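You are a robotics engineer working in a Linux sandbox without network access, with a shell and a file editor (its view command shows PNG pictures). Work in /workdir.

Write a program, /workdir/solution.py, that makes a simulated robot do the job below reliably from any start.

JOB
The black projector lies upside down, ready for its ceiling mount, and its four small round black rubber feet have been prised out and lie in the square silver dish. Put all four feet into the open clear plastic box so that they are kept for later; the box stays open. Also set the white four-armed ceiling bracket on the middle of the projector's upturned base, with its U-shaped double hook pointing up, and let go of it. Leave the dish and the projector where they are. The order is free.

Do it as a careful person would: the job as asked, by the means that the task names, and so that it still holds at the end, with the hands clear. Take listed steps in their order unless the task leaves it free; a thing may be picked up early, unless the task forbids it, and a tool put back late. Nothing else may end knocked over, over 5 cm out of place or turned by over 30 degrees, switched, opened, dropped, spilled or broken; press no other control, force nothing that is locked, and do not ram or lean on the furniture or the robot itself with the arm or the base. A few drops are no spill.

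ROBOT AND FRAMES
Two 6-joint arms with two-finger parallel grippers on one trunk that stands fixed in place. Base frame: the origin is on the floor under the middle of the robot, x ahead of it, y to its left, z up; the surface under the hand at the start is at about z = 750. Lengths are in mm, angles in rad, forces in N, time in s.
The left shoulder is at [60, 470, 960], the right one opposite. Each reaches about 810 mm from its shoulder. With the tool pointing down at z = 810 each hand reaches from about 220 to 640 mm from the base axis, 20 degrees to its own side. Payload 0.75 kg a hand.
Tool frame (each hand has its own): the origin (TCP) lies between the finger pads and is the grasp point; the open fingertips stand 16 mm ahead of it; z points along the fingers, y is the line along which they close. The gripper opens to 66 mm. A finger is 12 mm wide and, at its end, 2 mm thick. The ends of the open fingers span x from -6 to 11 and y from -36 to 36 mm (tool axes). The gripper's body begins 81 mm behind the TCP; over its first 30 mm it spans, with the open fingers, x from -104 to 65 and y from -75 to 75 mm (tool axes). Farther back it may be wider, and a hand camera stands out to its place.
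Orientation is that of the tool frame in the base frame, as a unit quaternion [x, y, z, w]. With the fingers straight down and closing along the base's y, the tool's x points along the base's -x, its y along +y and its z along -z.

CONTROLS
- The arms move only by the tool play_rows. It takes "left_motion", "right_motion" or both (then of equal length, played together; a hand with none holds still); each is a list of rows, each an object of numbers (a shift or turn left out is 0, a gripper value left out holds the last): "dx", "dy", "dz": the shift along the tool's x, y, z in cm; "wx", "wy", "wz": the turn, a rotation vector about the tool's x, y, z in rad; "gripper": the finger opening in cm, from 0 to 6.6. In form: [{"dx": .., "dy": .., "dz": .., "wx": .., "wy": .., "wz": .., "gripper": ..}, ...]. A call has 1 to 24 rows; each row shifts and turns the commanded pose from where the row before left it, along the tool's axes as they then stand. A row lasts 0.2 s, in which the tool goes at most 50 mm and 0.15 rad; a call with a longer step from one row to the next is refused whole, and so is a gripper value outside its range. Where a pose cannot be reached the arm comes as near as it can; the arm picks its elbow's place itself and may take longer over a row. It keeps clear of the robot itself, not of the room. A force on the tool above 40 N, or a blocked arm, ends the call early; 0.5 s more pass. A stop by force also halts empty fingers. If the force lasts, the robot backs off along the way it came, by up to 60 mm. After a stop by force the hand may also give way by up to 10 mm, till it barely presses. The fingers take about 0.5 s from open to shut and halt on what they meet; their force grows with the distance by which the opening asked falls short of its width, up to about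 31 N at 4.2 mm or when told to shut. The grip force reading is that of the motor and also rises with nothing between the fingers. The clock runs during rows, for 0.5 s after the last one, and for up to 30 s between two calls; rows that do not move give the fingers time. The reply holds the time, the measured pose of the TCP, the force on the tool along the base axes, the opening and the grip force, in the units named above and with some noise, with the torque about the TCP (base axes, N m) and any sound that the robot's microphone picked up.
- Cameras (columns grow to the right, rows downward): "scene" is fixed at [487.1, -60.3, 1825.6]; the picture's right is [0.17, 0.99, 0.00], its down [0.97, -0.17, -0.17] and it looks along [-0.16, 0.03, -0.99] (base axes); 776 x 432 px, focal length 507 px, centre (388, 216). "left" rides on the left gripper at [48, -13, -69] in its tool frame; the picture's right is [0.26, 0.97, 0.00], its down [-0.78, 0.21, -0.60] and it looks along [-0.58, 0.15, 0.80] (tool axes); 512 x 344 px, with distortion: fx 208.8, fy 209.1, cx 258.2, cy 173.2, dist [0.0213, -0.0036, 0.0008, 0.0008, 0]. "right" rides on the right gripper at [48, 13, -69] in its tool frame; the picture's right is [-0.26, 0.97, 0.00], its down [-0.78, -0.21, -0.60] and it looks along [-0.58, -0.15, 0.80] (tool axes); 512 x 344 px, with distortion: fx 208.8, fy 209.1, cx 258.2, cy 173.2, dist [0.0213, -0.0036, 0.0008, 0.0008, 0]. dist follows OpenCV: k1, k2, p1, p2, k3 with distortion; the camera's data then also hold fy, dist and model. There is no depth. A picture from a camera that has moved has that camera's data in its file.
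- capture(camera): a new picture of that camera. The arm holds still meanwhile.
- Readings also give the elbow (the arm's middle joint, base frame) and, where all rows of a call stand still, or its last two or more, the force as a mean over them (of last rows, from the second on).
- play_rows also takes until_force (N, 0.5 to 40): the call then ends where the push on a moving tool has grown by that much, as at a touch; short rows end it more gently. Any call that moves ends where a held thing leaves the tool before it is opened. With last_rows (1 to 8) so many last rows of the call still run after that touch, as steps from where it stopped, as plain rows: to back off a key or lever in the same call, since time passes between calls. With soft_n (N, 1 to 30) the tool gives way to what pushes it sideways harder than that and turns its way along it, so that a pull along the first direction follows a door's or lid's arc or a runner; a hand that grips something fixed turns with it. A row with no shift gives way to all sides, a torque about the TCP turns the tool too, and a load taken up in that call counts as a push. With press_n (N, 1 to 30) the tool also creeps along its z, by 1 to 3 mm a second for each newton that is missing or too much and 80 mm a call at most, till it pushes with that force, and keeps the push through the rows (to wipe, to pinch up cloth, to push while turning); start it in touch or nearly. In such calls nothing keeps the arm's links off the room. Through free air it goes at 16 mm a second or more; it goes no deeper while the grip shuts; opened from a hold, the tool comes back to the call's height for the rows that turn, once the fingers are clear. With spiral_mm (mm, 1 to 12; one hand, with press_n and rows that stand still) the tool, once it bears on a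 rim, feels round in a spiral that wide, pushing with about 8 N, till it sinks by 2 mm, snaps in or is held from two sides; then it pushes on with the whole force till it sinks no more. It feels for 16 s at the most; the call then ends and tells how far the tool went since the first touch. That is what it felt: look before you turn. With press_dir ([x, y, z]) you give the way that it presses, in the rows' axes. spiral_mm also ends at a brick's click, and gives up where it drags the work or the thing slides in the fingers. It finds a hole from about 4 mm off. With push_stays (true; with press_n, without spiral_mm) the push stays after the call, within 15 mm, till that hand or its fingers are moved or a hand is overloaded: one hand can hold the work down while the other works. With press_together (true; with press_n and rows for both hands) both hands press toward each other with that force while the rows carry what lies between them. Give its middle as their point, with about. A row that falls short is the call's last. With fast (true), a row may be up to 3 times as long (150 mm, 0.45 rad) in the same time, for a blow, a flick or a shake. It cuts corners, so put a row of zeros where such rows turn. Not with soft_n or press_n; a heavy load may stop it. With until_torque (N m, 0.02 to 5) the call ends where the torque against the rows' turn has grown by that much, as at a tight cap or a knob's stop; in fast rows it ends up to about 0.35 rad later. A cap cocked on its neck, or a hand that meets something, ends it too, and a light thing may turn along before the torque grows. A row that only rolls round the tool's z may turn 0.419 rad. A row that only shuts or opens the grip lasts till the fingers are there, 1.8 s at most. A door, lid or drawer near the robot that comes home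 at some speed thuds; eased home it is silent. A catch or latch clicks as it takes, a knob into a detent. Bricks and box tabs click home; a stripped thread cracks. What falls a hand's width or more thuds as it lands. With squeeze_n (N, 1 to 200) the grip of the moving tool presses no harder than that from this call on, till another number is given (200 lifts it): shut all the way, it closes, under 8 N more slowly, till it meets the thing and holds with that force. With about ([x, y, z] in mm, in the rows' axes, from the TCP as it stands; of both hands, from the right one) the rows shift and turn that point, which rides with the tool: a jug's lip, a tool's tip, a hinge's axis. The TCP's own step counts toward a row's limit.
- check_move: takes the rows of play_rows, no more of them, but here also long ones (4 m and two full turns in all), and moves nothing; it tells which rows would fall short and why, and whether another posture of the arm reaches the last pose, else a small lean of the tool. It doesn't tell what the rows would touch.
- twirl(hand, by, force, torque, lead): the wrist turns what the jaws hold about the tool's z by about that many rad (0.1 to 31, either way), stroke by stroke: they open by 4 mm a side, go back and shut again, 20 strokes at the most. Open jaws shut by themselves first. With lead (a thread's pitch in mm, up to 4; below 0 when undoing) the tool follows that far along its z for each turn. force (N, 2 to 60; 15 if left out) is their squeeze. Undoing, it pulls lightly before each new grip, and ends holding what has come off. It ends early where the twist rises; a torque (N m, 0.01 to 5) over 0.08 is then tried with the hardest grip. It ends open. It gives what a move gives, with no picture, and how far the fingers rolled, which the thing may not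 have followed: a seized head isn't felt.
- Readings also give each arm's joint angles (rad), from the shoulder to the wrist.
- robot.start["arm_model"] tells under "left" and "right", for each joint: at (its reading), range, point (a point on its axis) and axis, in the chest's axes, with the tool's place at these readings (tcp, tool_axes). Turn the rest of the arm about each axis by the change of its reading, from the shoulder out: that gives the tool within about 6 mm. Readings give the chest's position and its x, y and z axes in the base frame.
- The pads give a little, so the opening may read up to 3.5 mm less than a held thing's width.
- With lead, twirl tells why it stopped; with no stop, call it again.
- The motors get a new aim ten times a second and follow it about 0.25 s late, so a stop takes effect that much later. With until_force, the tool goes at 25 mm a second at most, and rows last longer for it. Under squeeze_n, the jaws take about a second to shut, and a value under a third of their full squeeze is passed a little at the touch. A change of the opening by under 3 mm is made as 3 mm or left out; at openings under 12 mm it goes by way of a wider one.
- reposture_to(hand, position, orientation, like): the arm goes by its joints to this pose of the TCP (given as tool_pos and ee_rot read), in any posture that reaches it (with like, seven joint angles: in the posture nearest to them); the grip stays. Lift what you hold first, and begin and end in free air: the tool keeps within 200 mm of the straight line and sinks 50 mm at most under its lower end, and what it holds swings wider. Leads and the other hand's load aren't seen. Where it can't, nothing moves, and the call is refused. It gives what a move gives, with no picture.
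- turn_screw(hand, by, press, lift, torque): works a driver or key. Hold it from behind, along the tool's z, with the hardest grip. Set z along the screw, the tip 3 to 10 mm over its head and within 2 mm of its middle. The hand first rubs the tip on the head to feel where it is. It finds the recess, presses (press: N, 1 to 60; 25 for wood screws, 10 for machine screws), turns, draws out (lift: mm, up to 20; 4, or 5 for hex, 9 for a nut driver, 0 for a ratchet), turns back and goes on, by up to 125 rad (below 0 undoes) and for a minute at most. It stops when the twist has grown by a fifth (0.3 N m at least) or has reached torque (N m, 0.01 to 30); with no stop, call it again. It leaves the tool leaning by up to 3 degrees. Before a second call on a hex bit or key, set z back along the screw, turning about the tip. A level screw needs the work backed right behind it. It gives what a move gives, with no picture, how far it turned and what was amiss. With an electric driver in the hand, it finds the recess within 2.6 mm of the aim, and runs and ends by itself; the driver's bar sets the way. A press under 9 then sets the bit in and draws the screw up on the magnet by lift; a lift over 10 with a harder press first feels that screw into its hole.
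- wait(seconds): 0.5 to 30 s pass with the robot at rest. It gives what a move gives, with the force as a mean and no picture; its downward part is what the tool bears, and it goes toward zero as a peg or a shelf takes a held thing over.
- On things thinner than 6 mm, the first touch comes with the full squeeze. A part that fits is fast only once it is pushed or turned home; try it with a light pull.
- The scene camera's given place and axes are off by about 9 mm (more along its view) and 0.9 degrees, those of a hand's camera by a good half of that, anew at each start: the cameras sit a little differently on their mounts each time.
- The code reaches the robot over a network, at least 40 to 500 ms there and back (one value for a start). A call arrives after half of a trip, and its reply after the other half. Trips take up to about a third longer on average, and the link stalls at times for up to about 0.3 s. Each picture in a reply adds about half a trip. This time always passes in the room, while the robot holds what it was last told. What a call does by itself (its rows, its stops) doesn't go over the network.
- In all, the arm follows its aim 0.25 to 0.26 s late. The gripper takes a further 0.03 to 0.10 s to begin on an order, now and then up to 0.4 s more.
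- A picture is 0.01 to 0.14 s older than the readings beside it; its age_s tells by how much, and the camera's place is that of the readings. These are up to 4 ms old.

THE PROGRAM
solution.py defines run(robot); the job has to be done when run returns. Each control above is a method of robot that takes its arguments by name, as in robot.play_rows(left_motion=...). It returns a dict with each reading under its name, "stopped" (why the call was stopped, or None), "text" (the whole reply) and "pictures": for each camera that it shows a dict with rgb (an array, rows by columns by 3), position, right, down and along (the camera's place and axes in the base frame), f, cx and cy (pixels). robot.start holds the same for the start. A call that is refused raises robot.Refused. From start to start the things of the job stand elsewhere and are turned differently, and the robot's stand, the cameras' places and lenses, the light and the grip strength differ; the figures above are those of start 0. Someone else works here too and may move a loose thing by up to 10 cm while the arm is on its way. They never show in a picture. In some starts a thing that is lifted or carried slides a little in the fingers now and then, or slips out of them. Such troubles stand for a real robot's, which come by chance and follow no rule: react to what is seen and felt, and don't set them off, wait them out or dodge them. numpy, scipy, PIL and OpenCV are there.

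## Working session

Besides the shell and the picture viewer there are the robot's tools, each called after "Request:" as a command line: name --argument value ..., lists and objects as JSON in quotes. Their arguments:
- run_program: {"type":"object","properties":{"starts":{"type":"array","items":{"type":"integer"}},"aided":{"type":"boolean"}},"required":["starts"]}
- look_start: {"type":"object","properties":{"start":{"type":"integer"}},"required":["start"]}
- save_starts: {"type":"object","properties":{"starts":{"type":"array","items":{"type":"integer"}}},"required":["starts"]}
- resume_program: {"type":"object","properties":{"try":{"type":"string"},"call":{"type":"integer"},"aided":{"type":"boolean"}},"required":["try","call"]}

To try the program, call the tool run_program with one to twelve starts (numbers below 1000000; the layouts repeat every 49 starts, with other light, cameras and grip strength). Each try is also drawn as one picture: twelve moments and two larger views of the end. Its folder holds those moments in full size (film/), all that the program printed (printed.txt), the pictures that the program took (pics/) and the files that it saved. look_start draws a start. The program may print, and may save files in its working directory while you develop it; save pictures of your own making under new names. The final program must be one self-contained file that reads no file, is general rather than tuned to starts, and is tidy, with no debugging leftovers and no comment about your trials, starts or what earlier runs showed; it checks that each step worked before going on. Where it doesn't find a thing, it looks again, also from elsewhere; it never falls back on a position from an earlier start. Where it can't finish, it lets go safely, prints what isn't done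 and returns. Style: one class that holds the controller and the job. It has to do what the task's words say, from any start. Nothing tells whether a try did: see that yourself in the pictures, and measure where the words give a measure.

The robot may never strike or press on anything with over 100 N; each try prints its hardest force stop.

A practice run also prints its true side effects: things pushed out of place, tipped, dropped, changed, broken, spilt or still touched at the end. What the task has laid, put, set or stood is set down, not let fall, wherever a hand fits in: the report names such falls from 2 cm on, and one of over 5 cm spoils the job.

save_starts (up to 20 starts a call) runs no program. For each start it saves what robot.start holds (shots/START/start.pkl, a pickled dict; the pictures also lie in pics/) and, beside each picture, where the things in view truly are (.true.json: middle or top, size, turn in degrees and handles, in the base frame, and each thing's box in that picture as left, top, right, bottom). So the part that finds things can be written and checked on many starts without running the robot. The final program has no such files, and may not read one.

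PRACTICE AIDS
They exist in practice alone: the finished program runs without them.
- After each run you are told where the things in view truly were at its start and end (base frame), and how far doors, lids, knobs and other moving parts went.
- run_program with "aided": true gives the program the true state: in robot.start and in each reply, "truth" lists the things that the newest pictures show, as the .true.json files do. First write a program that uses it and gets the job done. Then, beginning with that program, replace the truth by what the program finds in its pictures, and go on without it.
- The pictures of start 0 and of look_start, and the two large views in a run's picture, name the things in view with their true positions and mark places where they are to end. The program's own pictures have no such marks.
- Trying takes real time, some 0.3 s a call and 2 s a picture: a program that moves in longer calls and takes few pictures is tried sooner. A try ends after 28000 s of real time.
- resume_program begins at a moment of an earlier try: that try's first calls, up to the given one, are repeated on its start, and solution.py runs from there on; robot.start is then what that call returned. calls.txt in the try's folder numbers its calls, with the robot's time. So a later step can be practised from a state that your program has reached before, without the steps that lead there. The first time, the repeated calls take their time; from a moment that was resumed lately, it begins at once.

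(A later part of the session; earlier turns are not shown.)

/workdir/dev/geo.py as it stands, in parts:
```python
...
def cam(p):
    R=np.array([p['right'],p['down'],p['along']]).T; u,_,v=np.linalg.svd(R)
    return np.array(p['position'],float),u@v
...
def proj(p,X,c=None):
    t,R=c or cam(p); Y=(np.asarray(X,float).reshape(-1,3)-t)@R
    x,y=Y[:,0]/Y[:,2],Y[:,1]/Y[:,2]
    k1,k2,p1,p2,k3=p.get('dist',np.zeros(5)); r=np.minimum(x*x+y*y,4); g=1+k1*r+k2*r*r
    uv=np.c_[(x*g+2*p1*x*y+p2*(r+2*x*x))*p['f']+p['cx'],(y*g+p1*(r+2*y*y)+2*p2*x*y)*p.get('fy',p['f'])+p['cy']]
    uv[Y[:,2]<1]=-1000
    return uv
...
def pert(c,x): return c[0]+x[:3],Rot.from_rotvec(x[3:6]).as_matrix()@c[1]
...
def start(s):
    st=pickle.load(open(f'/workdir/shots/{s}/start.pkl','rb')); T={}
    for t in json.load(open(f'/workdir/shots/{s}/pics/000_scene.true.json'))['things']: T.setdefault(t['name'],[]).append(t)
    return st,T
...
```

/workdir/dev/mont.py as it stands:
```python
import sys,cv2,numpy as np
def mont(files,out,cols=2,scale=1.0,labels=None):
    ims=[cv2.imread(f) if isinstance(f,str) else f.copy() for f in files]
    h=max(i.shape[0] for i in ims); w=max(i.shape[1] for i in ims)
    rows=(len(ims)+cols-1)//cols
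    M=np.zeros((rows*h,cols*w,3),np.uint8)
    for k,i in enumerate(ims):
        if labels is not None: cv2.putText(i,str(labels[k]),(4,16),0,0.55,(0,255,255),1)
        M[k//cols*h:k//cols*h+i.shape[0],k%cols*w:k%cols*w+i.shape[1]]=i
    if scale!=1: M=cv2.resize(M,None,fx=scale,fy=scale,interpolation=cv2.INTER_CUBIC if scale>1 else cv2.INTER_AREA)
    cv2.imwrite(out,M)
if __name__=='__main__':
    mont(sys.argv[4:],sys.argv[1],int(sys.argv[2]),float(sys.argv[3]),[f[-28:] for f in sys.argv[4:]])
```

Request:
run_program --starts '[1,3,9,10,25,27]' --aided true

```text
start 1: the program ran to its end; ended at 63 s after 58 calls; force stops 0; side effects: none; picture: runs/007_start1/film.png
truly, at the start (base frame, mm): rubber foot middle [312.0, -32.0, 756.0], turned -90.0 degrees; food box middle [325.0, -286.0, 780.0], turned 138.0 degrees; rubber foot middle [312.0, -68.0, 756.0], turned -90.0 degrees; rubber foot middle [348.0, -32.0, 756.0], turned -90.0 degrees; rubber foot middle [348.0, -68.0, 756.0], turned -90.0 degrees; ceiling bracket middle [560.0, -150.0, 775.0], turned -90.0 degrees; projector middle [414.0, 295.0, 810.0], turned -9.0 degrees; screw dish middle [330.0, -50.0, 756.0], turned -90.0 degrees; tilt foot middle [414.0, 198.0, 857.0], turned -9.0 degrees; first bracket arm middle [481.0, -135.0, 767.0], slid to 0.0 (shut -46.0, open 24.0); first arm pivot middle [502.0, -147.0, 774.0], turned to 0.0 degrees (shut -60.0, open 40.0); lens cap middle [469.0, 128.0, 822.0], turned -9.0 degrees; bracket yoke middle [560.0, -150.0, 792.0], turned to 0.0 degrees (shut 0.0, open 360.0); focus ring middle [470.0, 138.0, 822.0], turned to 20.0 degrees (shut 0.0, open 120.0); fourth arm pivot middle [563.0, -211.0, 774.0], turned to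 -0.0 degrees (shut -60.0, open 40.0); fourth bracket arm middle [576.0, -233.0, 767.0], slid to 0.0 (shut -48.0, open 22.0)
truly, at the end (base frame, mm): food box middle [325.0, -286.0, 780.0], turned 138.0 degrees; rubber foot middle [348.0, -68.0, 756.0], turned -90.0 degrees; ceiling bracket middle [560.0, -150.0, 775.0], turned -90.0 degrees; projector middle [414.0, 295.0, 810.0], turned -9.0 degrees; screw dish middle [330.0, -50.0, 756.0], turned -90.0 degrees; lens cap middle [469.0, 128.0, 822.0], turned -9.0 degrees; focus ring middle [470.0, 138.0, 822.0], turned to 20.0 degrees (shut 0.0, open 120.0); tilt foot middle [414.0, 198.0, 857.0], turned -9.0 degrees; second bracket arm middle [544.0, -67.0, 767.0], slid to -0.0 (shut -48.0, open 22.0); first bracket arm middle [481.0, -135.0, 767.0], slid to 0.0 (shut -46.0, open 24.0); second arm pivot middle [557.0, -90.0, 774.0], turned to 0.0 degrees (shut -60.0, open 40.0); first arm pivot middle [502.0, -147.0, 774.0], turned to 0.0 degrees (shut -60.0, open 40.0); bracket yoke middle [560.0, -150.0, 792.0], turned to 0.0 degrees (shut 0.0, open 360.0); third arm pivot middle [618.0, -153.0, 774.0], turned to -0.0 degrees (shut -60.0, open 40.0); fourth arm pivot middle [563.0, -211.0, 774.0], turned to -0.0 degrees (shut -60.0, open 40.0); third bracket arm middle [629.0, -159.0, 767.0], slid to -0.0 (shut -34.0, open 36.0)
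truly, parts that move: first bracket arm slides from -46 (shut) to 24 (open) mm: 0 at the start, 0 to 0 on the way, 0 at the end; first arm pivot turns from -60 (shut) to 40 (open) degrees: 0 at the start, 0 to 0 on the way, 0 at the end; bracket yoke turns from 0 (shut) to 360 (open) degrees: 0 at the start, 0 to 0 on the way, 0 at the end; focus ring turns from 0 (shut) to 120 (open) degrees: 20 at the start, 20 to 20 on the way, 20 at the end; fourth arm pivot turns from -60 (shut) to 40 (open) degrees: -0 at the start, -0 to -0 on the way, -0 at the end; fourth bracket arm slides from -48 (shut) to 22 (open) mm: 0 at the start, 0 to 0 on the way, 0 at the end; second arm pivot turns from -60 (shut) to 40 (open) degrees: 0 at the start, 0 to 0 on the way, 0 at the end; second bracket arm slides from -48 (shut) to 22 (open) mm: -0 at the start, -0 to -0 on the way, -0 at the end
right hand out of reach, approached as far as the arm can [ 440.58737504 -218.94291117  820.96194078]

start 3: the program ran to its end; ended at 73 s after 58 calls; force stops 0; side effects: none; picture: runs/007_start3/film.png
truly, at the start (base frame, mm): rubber foot middle [312.0, 18.0, 756.0], turned -90.0 degrees; food box middle [358.0, -150.0, 780.0], turned 170.0 degrees; rubber foot middle [312.0, -18.0, 756.0], turned -90.0 degrees; rubber foot middle [348.0, 18.0, 756.0], turned -90.0 degrees; rubber foot middle [348.0, -18.0, 756.0], turned -90.0 degrees; ceiling bracket middle [560.0, -100.0, 775.0], turned -90.0 degrees; projector middle [400.0, 356.0, 810.0], turned -56.0 degrees; screw dish middle [330.0, 0.0, 756.0], turned -90.0 degrees; tilt foot middle [329.0, 290.0, 857.0], turned -56.0 degrees; lens cap middle [316.0, 202.0, 822.0], turned -56.0 degrees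; focus ring middle [324.0, 207.0, 822.0], turned to 20.0 degrees (shut 0.0, open 120.0); first bracket arm middle [481.0, -85.0, 767.0], slid to 0.0 (shut -46.0, open 24.0); first arm pivot middle [502.0, -97.0, 774.0], turned to 0.0 degrees (shut -60.0, open 40.0); bracket yoke middle [560.0, -99.0, 792.0], turned to 0.0 degrees (shut 0.0, open 360.0); fourth arm pivot middle [563.0, -160.0, 774.0], turned to -0.0 degrees (shut -60.0, open 40.0); dust filter middle [345.0, 491.0, 817.0], turned -56.0 degrees
truly, at the end (base frame, mm): food box middle [358.0, -150.0, 780.0], turned 170.0 degrees; rubber foot middle [312.0, -18.0, 756.0], turned -90.0 degrees; rubber foot middle [348.0, -18.0, 756.0], turned -90.0 degrees; ceiling bracket middle [560.0, -100.0, 775.0], turned -90.0 degrees; projector middle [400.0, 356.0, 810.0], turned -56.0 degrees; screw dish middle [330.0, 0.0, 756.0], turned -90.0 degrees; focus ring middle [324.0, 207.0, 822.0], turned to 20.0 degrees (shut 0.0, open 120.0); lens cap middle [316.0, 202.0, 822.0], turned -56.0 degrees; tilt foot middle [329.0, 290.0, 857.0], turned -56.0 degrees; second bracket arm middle [544.0, -17.0, 767.0], slid to -0.0 (shut -48.0, open 22.0); first bracket arm middle [481.0, -85.0, 767.0], slid to 0.0 (shut -46.0, open 24.0); second arm pivot middle [557.0, -39.0, 774.0], turned to 0.0 degrees (shut -60.0, open 40.0); first arm pivot middle [502.0, -97.0, 774.0], turned to 0.0 degrees (shut -60.0, open 40.0); bracket yoke middle [560.0, -99.0, 792.0], turned to 0.0 degrees (shut 0.0, open 360.0); third arm pivot middle [618.0, -103.0, 774.0], turned to -0.0 degrees (shut -60.0, open 40.0); fourth arm pivot middle [563.0, -160.0, 774.0], turned to -0.0 degrees (shut -60.0, open 40.0)
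truly, parts that move: focus ring turns from 0 (shut) to 120 (open) degrees: 20 at the start, 20 to 20 on the way, 20 at the end; first bracket arm slides from -46 (shut) to 24 (open) mm: 0 at the start, 0 to 0 on the way, 0 at the end; first arm pivot turns from -60 (shut) to 40 (open) degrees: 0 at the start, 0 to 0 on the way, 0 at the end; bracket yoke turns from 0 (shut) to 360 (open) degrees: 0 at the start, 0 to 0 on the way, 0 at the end; fourth arm pivot turns from -60 (shut) to 40 (open) degrees: -0 at the start, -0 to -0 on the way, -0 at the end; fourth bracket arm slides from -48 (shut) to 22 (open) mm: 0 at the start, 0 to 0 on the way, 0 at the end; second arm pivot turns from -60 (shut) to 40 (open) degrees: 0 at the start, 0 to 0 on the way, 0 at the end; second bracket arm slides from -48 (shut) to 22 (open) mm: -0 at the start, -0 to -0 on the way, -0 at the end
right hand out of reach, approached as far as the arm can [ 440.58737504 -168.94291117  820.96194078]
right hand out of reach, approached as far as the arm can [ 530.47369787 -173.08016224  837.54987905]
right hand out of reach, approached as far as the arm can [ 250. -600. 1080.]

start 9: the program ran to its end; ended at 65 s after 58 calls; force stops 0; side effects: none; picture: runs/007_start9/film.png
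truly, at the start (base frame, mm): food box middle [258.0, -309.0, 780.0], turned -111.0 degrees; rubber foot middle [298.0, -32.0, 756.0], turned -90.0 degrees; rubber foot middle [298.0, -68.0, 756.0], turned -90.0 degrees; ceiling bracket middle [510.0, -150.0, 775.0], turned -90.0 degrees; projector middle [409.0, 294.0, 810.0], turned -81.0 degrees; screw dish middle [280.0, -50.0, 756.0], turned -90.0 degrees; lens cap middle [269.0, 189.0, 822.0], turned -81.0 degrees; focus ring middle [278.0, 190.0, 822.0], turned to 20.0 degrees (shut 0.0, open 120.0); tilt foot middle [317.0, 263.0, 857.0], turned -81.0 degrees; fourth arm pivot middle [513.0, -210.0, 774.0], turned to -0.0 degrees (shut -60.0, open 40.0); fourth bracket arm middle [526.0, -233.0, 767.0], slid to 0.0 (shut -48.0, open 22.0); bracket yoke middle [510.0, -149.0, 792.0], turned to 0.0 degrees (shut 0.0, open 360.0); first arm pivot middle [452.0, -147.0, 774.0], turned to 0.0 degrees (shut -60.0, open 40.0); first bracket arm middle [431.0, -135.0, 767.0], slid to 0.0 (shut -46.0, open 24.0); third bracket arm middle [579.0, -159.0, 767.0], slid to -0.0 (shut -34.0, open 36.0); second arm pivot middle [507.0, -89.0, 774.0], turned to 0.0 degrees (shut -60.0, open 40.0)
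truly, at the end (base frame, mm): food box middle [258.0, -309.0, 780.0], turned -111.0 degrees; rubber foot middle [298.0, -68.0, 756.0], turned -90.0 degrees; ceiling bracket middle [510.0, -150.0, 775.0], turned -90.0 degrees; projector middle [409.0, 294.0, 810.0], turned -81.0 degrees; screw dish middle [280.0, -50.0, 756.0], turned -90.0 degrees; focus ring middle [278.0, 190.0, 822.0], turned to 20.0 degrees (shut 0.0, open 120.0); lens cap middle [269.0, 189.0, 822.0], turned -81.0 degrees; second bracket arm middle [494.0, -67.0, 767.0], slid to -0.0 (shut -48.0, open 22.0); first bracket arm middle [431.0, -135.0, 767.0], slid to 0.0 (shut -46.0, open 24.0); second arm pivot middle [507.0, -89.0, 774.0], turned to 0.0 degrees (shut -60.0, open 40.0); first arm pivot middle [452.0, -147.0, 774.0], turned to 0.0 degrees (shut -60.0, open 40.0); tilt foot middle [317.0, 263.0, 857.0], turned -81.0 degrees; bracket yoke middle [510.0, -149.0, 792.0], turned to 0.0 degrees (shut 0.0, open 360.0); third arm pivot middle [568.0, -153.0, 774.0], turned to -0.0 degrees (shut -60.0, open 40.0); lid middle [330.0, -600.0, 763.0], turned -90.0 degrees; third bracket arm middle [579.0, -159.0, 767.0], slid to -0.0 (shut -34.0, open 36.0)
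truly, parts that move: focus ring turns from 0 (shut) to 120 (open) degrees: 20 at the start, 20 to 20 on the way, 20 at the end; fourth arm pivot turns from -60 (shut) to 40 (open) degrees: -0 at the start, -0 to -0 on the way, -0 at the end; fourth bracket arm slides from -48 (shut) to 22 (open) mm: 0 at the start, 0 to 0 on the way, 0 at the end; bracket yoke turns from 0 (shut) to 360 (open) degrees: 0 at the start, 0 to 0 on the way, 0 at the end; first arm pivot turns from -60 (shut) to 40 (open) degrees: 0 at the start, 0 to 0 on the way, 0 at the end; first bracket arm slides from -46 (shut) to 24 (open) mm: 0 at the start, 0 to 0 on the way, 0 at the end; third bracket arm slides from -34 (shut) to 36 (open) mm: -0 at the start, -0 to -0 on the way, -0 at the end; second arm pivot turns from -60 (shut) to 40 (open) degrees: 0 at the start, 0 to 0 on the way, 0 at the end
right hand out of reach, approached as far as the arm can [ 390.58737504 -218.94291117  820.96194078]

start 10: the program ran to its end; ended at 74 s after 58 calls; force stops 0; side effects: none; picture: runs/007_start10/film.png
truly, at the start (base frame, mm): rubber foot middle [312.0, 18.0, 756.0], turned -90.0 degrees; food box middle [345.0, -316.0, 780.0], turned 52.0 degrees; rubber foot middle [312.0, -18.0, 756.0], turned -90.0 degrees; rubber foot middle [348.0, 18.0, 756.0], turned -90.0 degrees; rubber foot middle [348.0, -18.0, 756.0], turned -90.0 degrees; ceiling bracket middle [560.0, -100.0, 775.0], turned -90.0 degrees; projector middle [392.0, 343.0, 810.0], turned -37.0 degrees; screw dish middle [330.0, 0.0, 756.0], turned -90.0 degrees; lens cap middle [363.0, 170.0, 822.0], turned -37.0 degrees; focus ring middle [369.0, 178.0, 822.0], turned to 20.0 degrees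 (shut 0.0, open 120.0); tilt foot middle [347.0, 257.0, 857.0], turned -37.0 degrees; first arm pivot middle [502.0, -97.0, 774.0], turned to 0.0 degrees (shut -60.0, open 40.0); first bracket arm middle [481.0, -85.0, 767.0], slid to 0.0 (shut -46.0, open 24.0); fourth arm pivot middle [563.0, -161.0, 774.0], turned to -0.0 degrees (shut -60.0, open 40.0); bracket yoke middle [560.0, -100.0, 792.0], turned to 0.0 degrees (shut 0.0, open 360.0); second bracket arm middle [544.0, -17.0, 767.0], slid to -0.0 (shut -48.0, open 22.0)
truly, at the end (base frame, mm): food box middle [345.0, -316.0, 780.0], turned 52.0 degrees; rubber foot middle [348.0, -18.0, 756.0], turned -90.0 degrees; ceiling bracket middle [560.0, -100.0, 775.0], turned -90.0 degrees; projector middle [392.0, 343.0, 810.0], turned -37.0 degrees; screw dish middle [330.0, 0.0, 756.0], turned -90.0 degrees; lens cap middle [363.0, 170.0, 822.0], turned -37.0 degrees; focus ring middle [369.0, 178.0, 822.0], turned to 20.0 degrees (shut 0.0, open 120.0); second bracket arm middle [544.0, -17.0, 767.0], slid to -0.0 (shut -48.0, open 22.0); first bracket arm middle [481.0, -85.0, 767.0], slid to 0.0 (shut -46.0, open 24.0); second arm pivot middle [557.0, -40.0, 774.0], turned to 0.0 degrees (shut -60.0, open 40.0); first arm pivot middle [502.0, -97.0, 774.0], turned to 0.0 degrees (shut -60.0, open 40.0); bracket yoke middle [560.0, -100.0, 792.0], turned to 0.0 degrees (shut 0.0, open 360.0); third arm pivot middle [618.0, -103.0, 774.0], turned to -0.0 degrees (shut -60.0, open 40.0); fourth arm pivot middle [563.0, -161.0, 774.0], turned to -0.0 degrees (shut -60.0, open 40.0); third bracket arm middle [629.0, -109.0, 767.0], slid to -0.0 (shut -34.0, open 36.0); fourth bracket arm middle [576.0, -183.0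, 767.0], slid to 0.0 (shut -48.0, open 22.0)
truly, parts that move: focus ring turns from 0 (shut) to 120 (open) degrees: 20 at the start, 20 to 20 on the way, 20 at the end; first arm pivot turns from -60 (shut) to 40 (open) degrees: 0 at the start, 0 to 0 on the way, 0 at the end; first bracket arm slides from -46 (shut) to 24 (open) mm: 0 at the start, 0 to 0 on the way, 0 at the end; fourth arm pivot turns from -60 (shut) to 40 (open) degrees: -0 at the start, -0 to -0 on the way, -0 at the end; bracket yoke turns from 0 (shut) to 360 (open) degrees: 0 at the start, 0 to 0 on the way, 0 at the end; second bracket arm slides from -48 (shut) to 22 (open) mm: -0 at the start, -0 to -0 on the way, -0 at the end; fourth bracket arm slides from -48 (shut) to 22 (open) mm: 0 at the start, 0 to 0 on the way, 0 at the end; second arm pivot turns from -60 (shut) to 40 (open) degrees: 0 at the start, 0 to 0 on the way, 0 at the end
right hand out of reach, approached as far as the arm can [ 440.58737504 -168.94291117  820.96194078]
right hand out of reach, approached as far as the arm can [ 530.47369787 -173.08016224  837.54987905]
right hand out of reach, approached as far as the arm can [ 250. -600. 1080.]

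start 25: the program ran to its end; ended at 67 s after 58 calls; force stops 0; side effects: none; picture: runs/007_start25/film.png
truly, at the start (base frame, mm): rubber foot middle [312.0, -32.0, 756.0], turned -90.0 degrees; food box middle [335.0, -207.0, 780.0], turned 83.0 degrees; rubber foot middle [312.0, -68.0, 756.0], turned -90.0 degrees; rubber foot middle [348.0, -32.0, 756.0], turned -90.0 degrees; rubber foot middle [348.0, -68.0, 756.0], turned -90.0 degrees; ceiling bracket middle [560.0, -150.0, 775.0], turned -90.0 degrees; projector middle [365.0, 468.0, 810.0], turned 1.0 degrees; screw dish middle [330.0, -50.0, 756.0], turned -90.0 degrees; lens cap middle [450.0, 314.0, 822.0], turned 1.0 degrees; tilt foot middle [383.0, 372.0, 857.0], turned 1.0 degrees; focus ring middle [450.0, 324.0, 822.0], turned to 20.0 degrees (shut 0.0, open 120.0); first bracket arm middle [481.0, -135.0, 767.0], slid to 0.0 (shut -46.0, open 24.0); first arm pivot middle [502.0, -147.0, 774.0], turned to 0.0 degrees (shut -60.0, open 40.0); bracket yoke middle [560.0, -150.0, 792.0], turned to 0.0 degrees (shut 0.0, open 360.0); fourth arm pivot middle [563.0, -211.0, 774.0], turned to -0.0 degrees (shut -60.0, open 40.0); second arm pivot middle [557.0, -90.0, 774.0], turned to 0.0 degrees (shut -60.0, open 40.0)
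truly, at the end (base frame, mm): food box middle [335.0, -207.0, 780.0], turned 83.0 degrees; rubber foot middle [348.0, -68.0, 756.0], turned -90.0 degrees; ceiling bracket middle [560.0, -150.0, 775.0], turned -90.0 degrees; projector middle [365.0, 468.0, 810.0], turned 1.0 degrees; screw dish middle [330.0, -50.0, 756.0], turned -90.0 degrees; second bracket arm middle [544.0, -67.0, 767.0], slid to -0.0 (shut -48.0, open 22.0); first bracket arm middle [481.0, -135.0, 767.0], slid to 0.0 (shut -46.0, open 24.0); second arm pivot middle [557.0, -90.0, 774.0], turned to 0.0 degrees (shut -60.0, open 40.0); first arm pivot middle [502.0, -147.0, 774.0], turned to 0.0 degrees (shut -60.0, open 40.0); bracket yoke middle [560.0, -150.0, 792.0], turned to 0.0 degrees (shut 0.0, open 360.0); lens cap middle [450.0, 314.0, 822.0], turned 1.0 degrees; focus ring middle [450.0, 324.0, 822.0], turned to 20.0 degrees (shut 0.0, open 120.0); third arm pivot middle [618.0, -153.0, 774.0], turned to -0.0 degrees (shut -60.0, open 40.0); fourth arm pivot middle [563.0, -211.0, 774.0], turned to -0.0 degrees (shut -60.0, open 40.0); lid middle [380.0, -600.0, 763.0], turned -90.0 degrees; third bracket arm middle [629.0, -159.0, 767.0], slid to -0.0 (shut -34.0, open 36.0)
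truly, parts that move: focus ring turns from 0 (shut) to 120 (open) degrees: 20 at the start, 20 to 20 on the way, 20 at the end; first bracket arm slides from -46 (shut) to 24 (open) mm: 0 at the start, 0 to 0 on the way, 0 at the end; first arm pivot turns from -60 (shut) to 40 (open) degrees: 0 at the start, 0 to 0 on the way, 0 at the end; bracket yoke turns from 0 (shut) to 360 (open) degrees: 0 at the start, 0 to 0 on the way, 0 at the end; fourth arm pivot turns from -60 (shut) to 40 (open) degrees: -0 at the start, -0 to -0 on the way, -0 at the end; second arm pivot turns from -60 (shut) to 40 (open) degrees: 0 at the start, 0 to 0 on the way, 0 at the end; second bracket arm slides from -48 (shut) to 22 (open) mm: -0 at the start, -0 to -0 on the way, -0 at the end; fourth bracket arm slides from -48 (shut) to 22 (open) mm: 0 at the start, 0 to 0 on the way, 0 at the end
right hand out of reach, approached as far as the arm can [ 440.58737504 -218.94291117  820.96194078]

start 27: the program ran to its end; ended at 80 s after 58 calls; force stops 0; side effects: none; picture: runs/007_start27/film.png
truly, at the start (base frame, mm): rubber foot middle [312.0, 18.0, 756.0], turned -90.0 degrees; food box middle [353.0, -169.0, 780.0], turned -114.0 degrees; rubber foot middle [312.0, -18.0, 756.0], turned -90.0 degrees; rubber foot middle [348.0, 18.0, 756.0], turned -90.0 degrees; rubber foot middle [348.0, -18.0, 756.0], turned -90.0 degrees; ceiling bracket middle [560.0, -100.0, 775.0], turned -90.0 degrees; projector middle [438.0, 276.0, 810.0], turned -78.0 degrees; screw dish middle [330.0, 0.0, 756.0], turned -90.0 degrees; lens cap middle [303.0, 164.0, 822.0], turned -78.0 degrees; focus ring middle [312.0, 166.0, 822.0], turned to 20.0 degrees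 (shut 0.0, open 120.0); tilt foot middle [347.0, 240.0, 857.0], turned -78.0 degrees; first bracket arm middle [481.0, -85.0, 767.0], slid to 0.0 (shut -46.0, open 24.0); first arm pivot middle [502.0, -97.0, 774.0], turned to 0.0 degrees (shut -60.0, open 40.0); bracket yoke middle [560.0, -99.0, 792.0], turned to 0.0 degrees (shut 0.0, open 360.0); second arm pivot middle [557.0, -39.0, 774.0], turned to 0.0 degrees (shut -60.0, open 40.0); fourth arm pivot middle [563.0, -160.0, 774.0], turned to -0.0 degrees (shut -60.0, open 40.0)
truly, at the end (base frame, mm): rubber foot middle [312.0, 18.0, 756.0], turned -90.0 degrees; food box middle [343.0, -165.0, 780.0], turned -110.0 degrees; rubber foot middle [312.0, -18.0, 756.0], turned -90.0 degrees; rubber foot middle [348.0, 18.0, 756.0], turned -90.0 degrees; rubber foot middle [348.0, -18.0, 756.0], turned -90.0 degrees; ceiling bracket middle [560.0, -100.0, 775.0], turned -90.0 degrees; projector middle [438.0, 276.0, 810.0], turned -78.0 degrees; screw dish middle [330.0, 0.0, 756.0], turned -90.0 degrees; tilt foot middle [347.0, 240.0, 857.0], turned -78.0 degrees; second bracket arm middle [544.0, -17.0, 767.0], slid to -0.0 (shut -48.0, open 22.0); first bracket arm middle [481.0, -85.0, 767.0], slid to 0.0 (shut -46.0, open 24.0); second arm pivot middle [557.0, -39.0, 774.0], turned to 0.0 degrees (shut -60.0, open 40.0); first arm pivot middle [502.0, -97.0, 774.0], turned to 0.0 degrees (shut -60.0, open 40.0); bracket yoke middle [560.0, -99.0, 792.0], turned to 0.0 degrees (shut 0.0, open 360.0); third arm pivot middle [618.0, -103.0, 774.0], turned to -0.0 degrees (shut -60.0, open 40.0); fourth arm pivot middle [563.0, -160.0, 774.0], turned to -0.0 degrees (shut -60.0, open 40.0)
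truly, parts that move: focus ring turns from 0 (shut) to 120 (open) degrees: 20 at the start, 20 to 20 on the way, 20 at the end; first bracket arm slides from -46 (shut) to 24 (open) mm: 0 at the start, 0 to 0 on the way, 0 at the end; first arm pivot turns from -60 (shut) to 40 (open) degrees: 0 at the start, 0 to 0 on the way, 0 at the end; bracket yoke turns from 0 (shut) to 360 (open) degrees: 0 at the start, 0 to 0 on the way, 0 at the end; second arm pivot turns from -60 (shut) to 40 (open) degrees: 0 at the start, 0 to 0 on the way, 0 at the end; fourth arm pivot turns from -60 (shut) to 40 (open) degrees: -0 at the start, -0 to -0 on the way, -0 at the end; second bracket arm slides from -48 (shut) to 22 (open) mm: -0 at the start, -0 to -0 on the way, -0 at the end; fourth bracket arm slides from -48 (shut) to 22 (open) mm: 0 at the start, 0 to 0 on the way, 0 at the end
right hand out of reach, approached as far as the arm can [ 440.58737504 -168.94291117  820.96194078]
right hand out of reach, approached as far as the arm can [ 530.47369787 -173.08016224  837.54987905]
right hand out of reach, approached as far as the arm can [ 250. -600. 1080.]
```

```bash
cd /workdir
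cat > dev/fingfit.py <<'E'
import sys; sys.path.insert(0,'/workdir/dev')
from geo import *
from mont import mont
from scipy.ndimage import map_coordinates as mc
def nominal(h):
    s=1 if h=='right' else -1
    return cam(dict(position=[48,13*s,-69],right=[-.256*s,.9667,0],down=[-.776,-.2056*s,-.596],along=[-.5765,-.1527*s,.8027]))
def model(m,w,h):
    zt,xc,a,sb,sf,xo,so,sy,e,se=m; X=[];T=[]
    for s in(-1,1):
        for d in np.linspace(2,45,16):
            X.append([xc-a-sb*d,s*(w/2+e+se*d),zt-d]); T.append([-sb*s,0,-s])
        for d in np.linspace(14,45,12):
            X.append([xc+xo+so*d,s*(w/2+e+1+sy*d),zt-d]); T.append([-s*so,-sy,s])
        for d in (1.5,3): X.append([xc+a+sb*d,s*(w/2+e),zt-d]); T.append([-sb*s,0,s])
        for x in np.linspace(-.6,.6,5): X.append([xc+a*x,s*(w/2+e),zt]); T.append([-s,0,0])
    return np.array(X),np.array(T,float)
def normals(p,X,T,c):
    u=proj(p,X,c); t=proj(p,X+.2*T,c)-u; n=-np.c_[t[:,1],-t[:,0]]; return u,n/np.linalg.norm(n,axis=1)[:,None]
m=np.array([14,0,5,.206,.2,5,.2,.4,0,0]); M=len(m)
D=[]
for j,s in enumerate((1,3,9,10,25,27)):
    for tag,h,r,l in pickle.load(open(f'/workdir/runs/007_start{s}/log.pkl','rb')):
        if tag in('fing','dish'): D.append((h,r['pictures'][h],l[h+'_grip_width'],2*j+(h=='right')))
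NK=12
for s in range(35):
    if s in(1,3,9,10,25,27): continue
    st,T=start(s); D.append(('right',st['pictures']['right'],st['right_grip_width'],NK)); NK+=1
G=[cv2.GaussianBlur(p['rgb'].max(2)*1.,(0,0),.7) for h,p,w,k in D]
smp=lambda g,u:mc(g,[u[...,1],u[...,0]],order=1,mode='nearest')
xs=np.zeros((NK,6)); g=np.arange(-14,14.1,1); O=np.array(np.meshgrid(g,g,g)).reshape(3,-1).T; SC=np.zeros((NK,len(O)))
for i,(h,p,w,k) in enumerate(D):
    if w<40: continue
    c0=nominal(h); X,T=model(m,w,h); u,n=normals(p,X,T,c0)
    U=proj(p,X[None]-O[:,None],c0).reshape(len(O),-1,2); wt=np.where(np.abs(X[:,1])>w/2+3,0,1)
    SC[k]+=np.clip(smp(G[i],U+2.5*n)-smp(G[i],U-2.5*n),-20,40)@wt
xs[:,:3]=O[SC.argmax(1)]
pr=np.array([3.5,3.5,3.5,.006,.006,.006])
for win in(20,8,5,3,3,3):
    obs=[]
    for i,(h,p,w,k) in enumerate(D):
        X,T=model(m,w,h); u,n=normals(p,X,T,pert(nominal(h),xs[k])); s=np.arange(-win,win+.01,.1)
        f=lambda d:smp(G[i],u[:,None]+n[:,None]*(s[None,:,None]+d)); g=f(1)-f(-1); ok=(g.max(1)>20)&(u>3).all(1)&(u<[508,340]).all(1)
        if w<40: ok&=~((np.sign(X[:,1])==(1 if h=='right' else -1))&(X[:,0]<4))
        obs.append((u+n*s[g.argmax(1)][:,None],n*ok[:,None]))
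    def res(i,m,x): h,p,w,k=D[i]; return ((proj(p,model(m,w,h)[0],pert(nominal(h),x))-obs[i][0])*obs[i][1]).sum(1)
    for it in range(6):
        H=np.zeros((M+6*NK,)*2); b=np.zeros(M+6*NK); H[M:,M:]+=np.diag(np.tile(1/pr**2,NK)); b[M:]-=(xs/pr**2).ravel(); H[:M,:M]+=np.eye(M)*1e-3; rr=[]
        if win==20: H[M:,M:]*=1e6; H[[0,1,2,3,8,9],[0,1,2,3,8,9]]+=1e12
        for i,(h,p,w,k) in enumerate(D):
            r=res(i,m,xs[k]); J=np.array([res(i,m+1e-4*e,xs[k])-r for e in np.eye(M)]+[res(i,m,xs[k]+1e-4*e)-r for e in np.eye(6)]).T/1e-4
            W=1/(1+(r/(win/6))**2); ix=np.r_[0:M,M+6*k:M+6+6*k]; H[np.ix_(ix,ix)]+=J.T@(J*W[:,None]); b[ix]-=J.T@(W*r); rr.append(np.median(np.abs(r[r!=0])))
        d=np.linalg.solve(H,b); m=m+d[:M]; xs+=d[M:].reshape(NK,6)
    print(win,np.round(m,3).tolist(),np.median(rr),np.max(rr))
print(xs[:,:3].std(0),np.degrees(xs[:,3:].std(0)),np.abs(xs[:,:3]).max(0),xs.mean(0)*[1,1,1,57,57,57]); print(xs[:13]*[1,1,1,57,57,57])
ims=[]
for i in(0,1,2,3,13,24):
    h,p,w,k=D[i]; im=cv2.resize((255*(p['rgb'][80:250,130:390,::-1]/255)**.6).astype(np.uint8),None,fx=2,fy=2,interpolation=cv2.INTER_CUBIC)
    for u in proj(p,model(m,w,h)[0],pert(nominal(h),xs[k])): cv2.circle(im,tuple(np.round((u-[130,80])*2+.5).astype(int)),1,(0,255,0),-1)
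    ims.append(im)
mont(ims,'/tmp/m.png',3)
E
export OMP_NUM_THREADS=1; time python3 dev/fingfit.py
```

```text
20 [14.0, -0.0, 5.0, 0.206, 0.2, 4.313, 0.203, 0.423, -0.0, 0.0] 1.284962633369045 3.598220670921448
8 [16.303, 4.548, 5.274, 0.334, 0.2, 4.877, 0.191, 0.459, -0.008, 0.083] 0.19474232828854013 0.6933578681483956
5 [16.312, 4.416, 5.109, 0.357, 0.2, 5.034, 0.19, 0.462, -0.013, 0.095] 0.19268032206050478 1.07681224442256
3 [16.319, 4.445, 5.081, 0.358, 0.2, 5.012, 0.19, 0.462, -0.028, 0.097] 0.18324478060019933 0.48028250050263777
3 [16.323, 4.447, 5.082, 0.358, 0.2, 5.012, 0.19, 0.462, -0.03, 0.097] 0.19512465958089878 0.3055974732723991
3 [16.327, 4.448, 5.081, 0.358, 0.2, 5.01, 0.19, 0.462, -0.03, 0.097] 0.19749249389607426 0.3812811837362192
[4.83 3.59 5.11] [0.2  0.16 0.23] [11.69  8.26 12.57] [ 0.    0.17 -0.   -0.05  0.    0.01]
[[ 4.48  2.18 -0.66 -0.41  0.26 -0.24]
 [-7.05 -2.6  12.57 -0.23 -0.15 -0.21]
 [ 1.41  5.35 -3.07 -0.3  -0.09 -0.41]
 [-5.48 -1.09  1.58 -0.13  0.04 -0.12]
 [ 6.67 -1.95  3.32  0.2  -0.19  0.3 ]
 [ 4.01  3.92 -3.71 -0.29 -0.09 -0.04]
 [-0.29  0.75 -0.35  0.08 -0.1  -0.37]
 [ 5.78  3.85 -4.29  0.14 -0.35 -0.24]
 [ 4.81  3.26 -2.47 -0.31  0.09 -0.22]
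 [-7.21  2.92  2.03 -0.13  0.19 -0.  ]
 [ 7.38  0.44 -7.43  0.18 -0.17  0.13]
 [ 4.57 -2.3  -6.48  0.11  0.47 -0.05]
 [-2.4  -5.62  7.63  0.23 -0.04 -0.21]]
real	0m27.154s
user	0m26.651s
sys	0m0.412s
```

View /tmp/m.png

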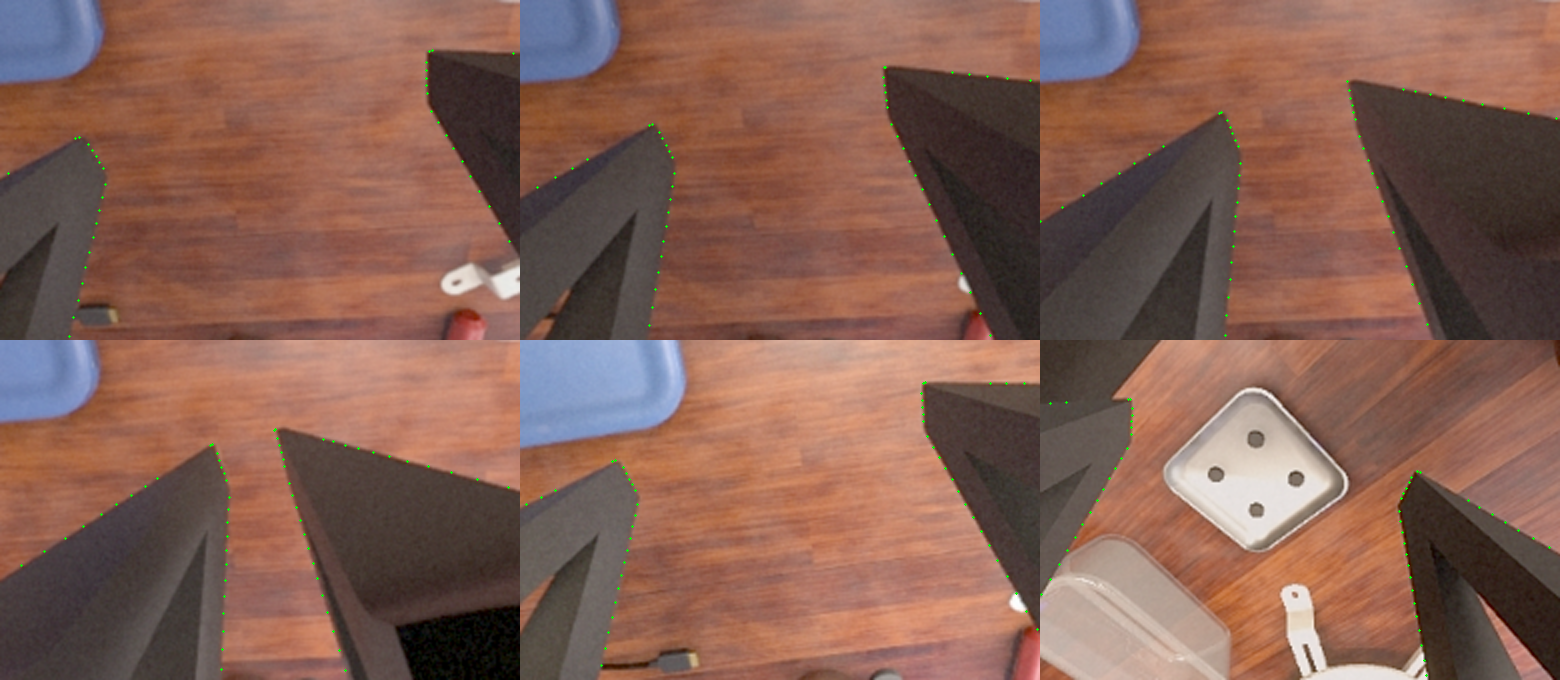

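```bash
cd /workdir && ls && cat dev/base.py && cat dev/geo.py
```

```text
dev
pics
runs
shots
solution.py
start0
import numpy as np, pickle, cv2
from scipy.spatial.transform import Rotation as Rot
DOWN=np.diag([-1.,1.,-1.])
def ori(yaw=0,tilt=0):
    return Rot.from_euler('z',yaw,degrees=True).as_matrix()@Rot.from_euler('y',-tilt,degrees=True).as_matrix()@DOWN
class B:
    def __init__(s,robot):
        s.r=robot; s.last=robot.start; s.log=[]
        s.cmd={h:s.pose(h) for h in('left','right')}
    def pose(s,h): return np.array(s.last[h+'_tool_pos'],float),Rot.from_quat(s.last[h+'_ee_rot']).as_matrix()
    def rows(s,h,p,R,n=None,grip=None,step=40):
        p0,R0=s.cmd[h]; p=np.array(p,float)
        w=Rot.from_matrix(R0.T@R).as_rotvec()
        n=n or max(1,int(np.ceil(max(np.linalg.norm(p-p0)/step,np.linalg.norm(w)/0.13))))
        out=[]
        for k in range(n):
            Rk=R0@Rot.from_rotvec(w*k/n).as_matrix(); d=Rk.T@(p-p0)/n/10
            row=dict(dx=d[0],dy=d[1],dz=d[2],wx=w[0]/n,wy=w[1]/n,wz=w[2]/n)
            if grip is not None: row['gripper']=grip/10
            out.append({a:float(b) for a,b in row.items()})
        return out
    def go(s,h,p=None,R=None,grip=None,still=0,step=40,**kw):
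        p=s.cmd[h][0] if p is None else np.array(p,float); R=s.cmd[h][1] if R is None else R
        rows=s.rows(h,p,R,grip=grip,step=step)+[{'dx':0.}]*still
        for i in range(0,len(rows),24):
            s.last=s.r.play_rows(**{h+'_motion':rows[i:i+24]},**kw)
        s.cmd[h]=(p,R); s.show(h)
    def show(s,h):
        p,R=s.cmd[h]; q,Q=s.pose(h); L=s.last
        print(h,'t',L['t'],'cmd',np.round(p,1),'err',np.round(q-p,1),np.round(np.degrees(Rot.from_matrix(Q@R.T).as_rotvec()),1),'F',L[h+'_ft_force'],'g',L[h+'_grip_width'],L[h+'_gripper_force'],L['stopped'],list(L.get('pictures',{})))
    def cap(s,c,tag=''):
        r=s.r.capture(camera=c); s.log.append((tag,c,r,dict(s.last,pictures=None))); return r
    def save(s): pickle.dump(s.log,open('log.pkl','wb'))
import numpy as np, cv2, pickle
from scipy.spatial.transform import Rotation as Rot
from scipy.optimize import least_squares
np.set_printoptions(precision=2,suppress=True,linewidth=170)
def cam(p):
    R=np.array([p['right'],p['down'],p['along']]).T; u,_,v=np.linalg.svd(R)
    return np.array(p['position'],float),u@v
def K(p): return np.array([[p['f'],0,p['cx']],[0,p.get('fy',p['f']),p['cy']],[0,0,1.]])
def proj(p,X,c=None):
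    t,R=c or cam(p); Y=(np.asarray(X,float).reshape(-1,3)-t)@R
    x,y=Y[:,0]/Y[:,2],Y[:,1]/Y[:,2]
    k1,k2,p1,p2,k3=p.get('dist',np.zeros(5)); r=np.minimum(x*x+y*y,4); g=1+k1*r+k2*r*r
    uv=np.c_[(x*g+2*p1*x*y+p2*(r+2*x*x))*p['f']+p['cx'],(y*g+p1*(r+2*y*y)+2*p2*x*y)*p.get('fy',p['f'])+p['cy']]
    uv[Y[:,2]<1]=-1000
    return uv
def rays(p,uv,c=None):
    t,R=c or cam(p); n=cv2.undistortPoints(np.asarray(uv,float).reshape(-1,1,2),K(p),np.array(p.get('dist',np.zeros(5)),float)).reshape(-1,2)
    return np.c_[n,np.ones(len(n))]@R.T
def onplane(p,uv,z,c=None):
    t,R=c or cam(p); d=rays(p,uv,c); return t+d*((z-t[2])/d[:,2:3])
def ortho(p,cen,half,res,z,c=None):
    g=np.arange(-half,half+1e-6,res); X,Y=np.meshgrid(cen[0]+g,cen[1]+g,indexing='ij')
    uv=proj(p,np.c_[X.ravel(),Y.ravel(),np.full(X.size,z)],c).astype(np.float32).reshape(X.shape+(2,))
    return cv2.remap(p['rgb'],uv[...,0],uv[...,1],cv2.INTER_CUBIC)
def pert(c,x): return c[0]+x[:3],Rot.from_rotvec(x[3:6]).as_matrix()@c[1]
def pnp(p,X,uv):
    c=cam(p); r=least_squares(lambda x:(proj(p,X,pert(c,x))-uv).ravel(),np.zeros(6)); return pert(c,r.x),r
def toolerr(p,c,tcp):
    t0,R0=cam(p); D=c[1]@R0.T
    return D@(np.array(tcp)-t0)+c[0]-tcp,np.degrees(Rot.from_matrix(D).as_rotvec())
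def save(n,i): cv2.imwrite(n,i[...,::-1] if i.ndim==3 else i)
def fk(m,q):
    R=np.eye(3); t=np.zeros(3); ax=[];pt=[]
    for j in (0,1,3,4,5,6):
        a=np.array(m['axis'][j]); a=a/np.linalg.norm(a); p=np.array(m['point'][j])
        ax.append(R@a); pt.append(R@p+t)
        D=Rot.from_rotvec(a*(q[j]-m['at'][j])).as_matrix(); t=t+R@(p-D@p); R=R@D
    P=R@np.array(m['tcp'])+t; ax=np.array(ax)
    return P+[0,0,960],R@np.array(m['tool_axes']).T,np.vstack([np.cross(ax,P-np.array(pt)).T,ax.T])
import json,os
def start(s):
    st=pickle.load(open(f'/workdir/shots/{s}/start.pkl','rb')); T={}
    for t in json.load(open(f'/workdir/shots/{s}/pics/000_scene.true.json'))['things']: T.setdefault(t['name'],[]).append(t)
    return st,T
def rrect(a,b,r,z,n=12):
    P=[]
    for k,(sx,sy) in enumerate([(1,1),(-1,1),(-1,-1),(1,-1)]):
        an=np.linspace(0,np.pi/2,n)+k*np.pi/2
        P.append(np.c_[sx*(a/2-r)+r*np.cos(an),sy*(b/2-r)+r*np.sin(an),np.full(n,z)])
    return np.vstack(P)
def rz(d): return Rot.from_euler('z',d,degrees=True).as_matrix()
def truecam(p,T):
    it=[]
    for n,v in T.items():
        t=v[0]
        if 'box' not in t: continue
        c=np.array(t['centre'])*[1,1,0]
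        if n=='screw dish': X=rrect(90,90,13,761)@rz(t['yaw']).T
        elif n=='ceiling bracket': X=rrect(141,141,70.5,775)
        elif n=='tilt foot': X=np.vstack([rrect(18,18,9,866),rrect(18,18,9,860)])
        elif 'pivot' in n: X=rrect(13,13,6.5,777)
        elif n=='food box': X=np.vstack([rrect(162,90,24,809),rrect(140,68,20,751)])@rz(t['yaw']).T
        else: continue
        it.append((X+c,np.array(t['box'])))
    c0=cam(p)
    def f(x):
        o=[x[:3]/8,x[3:]/0.01]
        for X,b in it:
            uv=proj(p,X,pert(c0,x)); o.append((np.r_[uv.min(0),uv.max(0)]-b)/0.7)
        return np.concatenate(o)
    r=least_squares(f,np.zeros(6),loss='soft_l1',x_scale=[8,8,8,.01,.01,.01])
    return pert(c0,r.x),r
```

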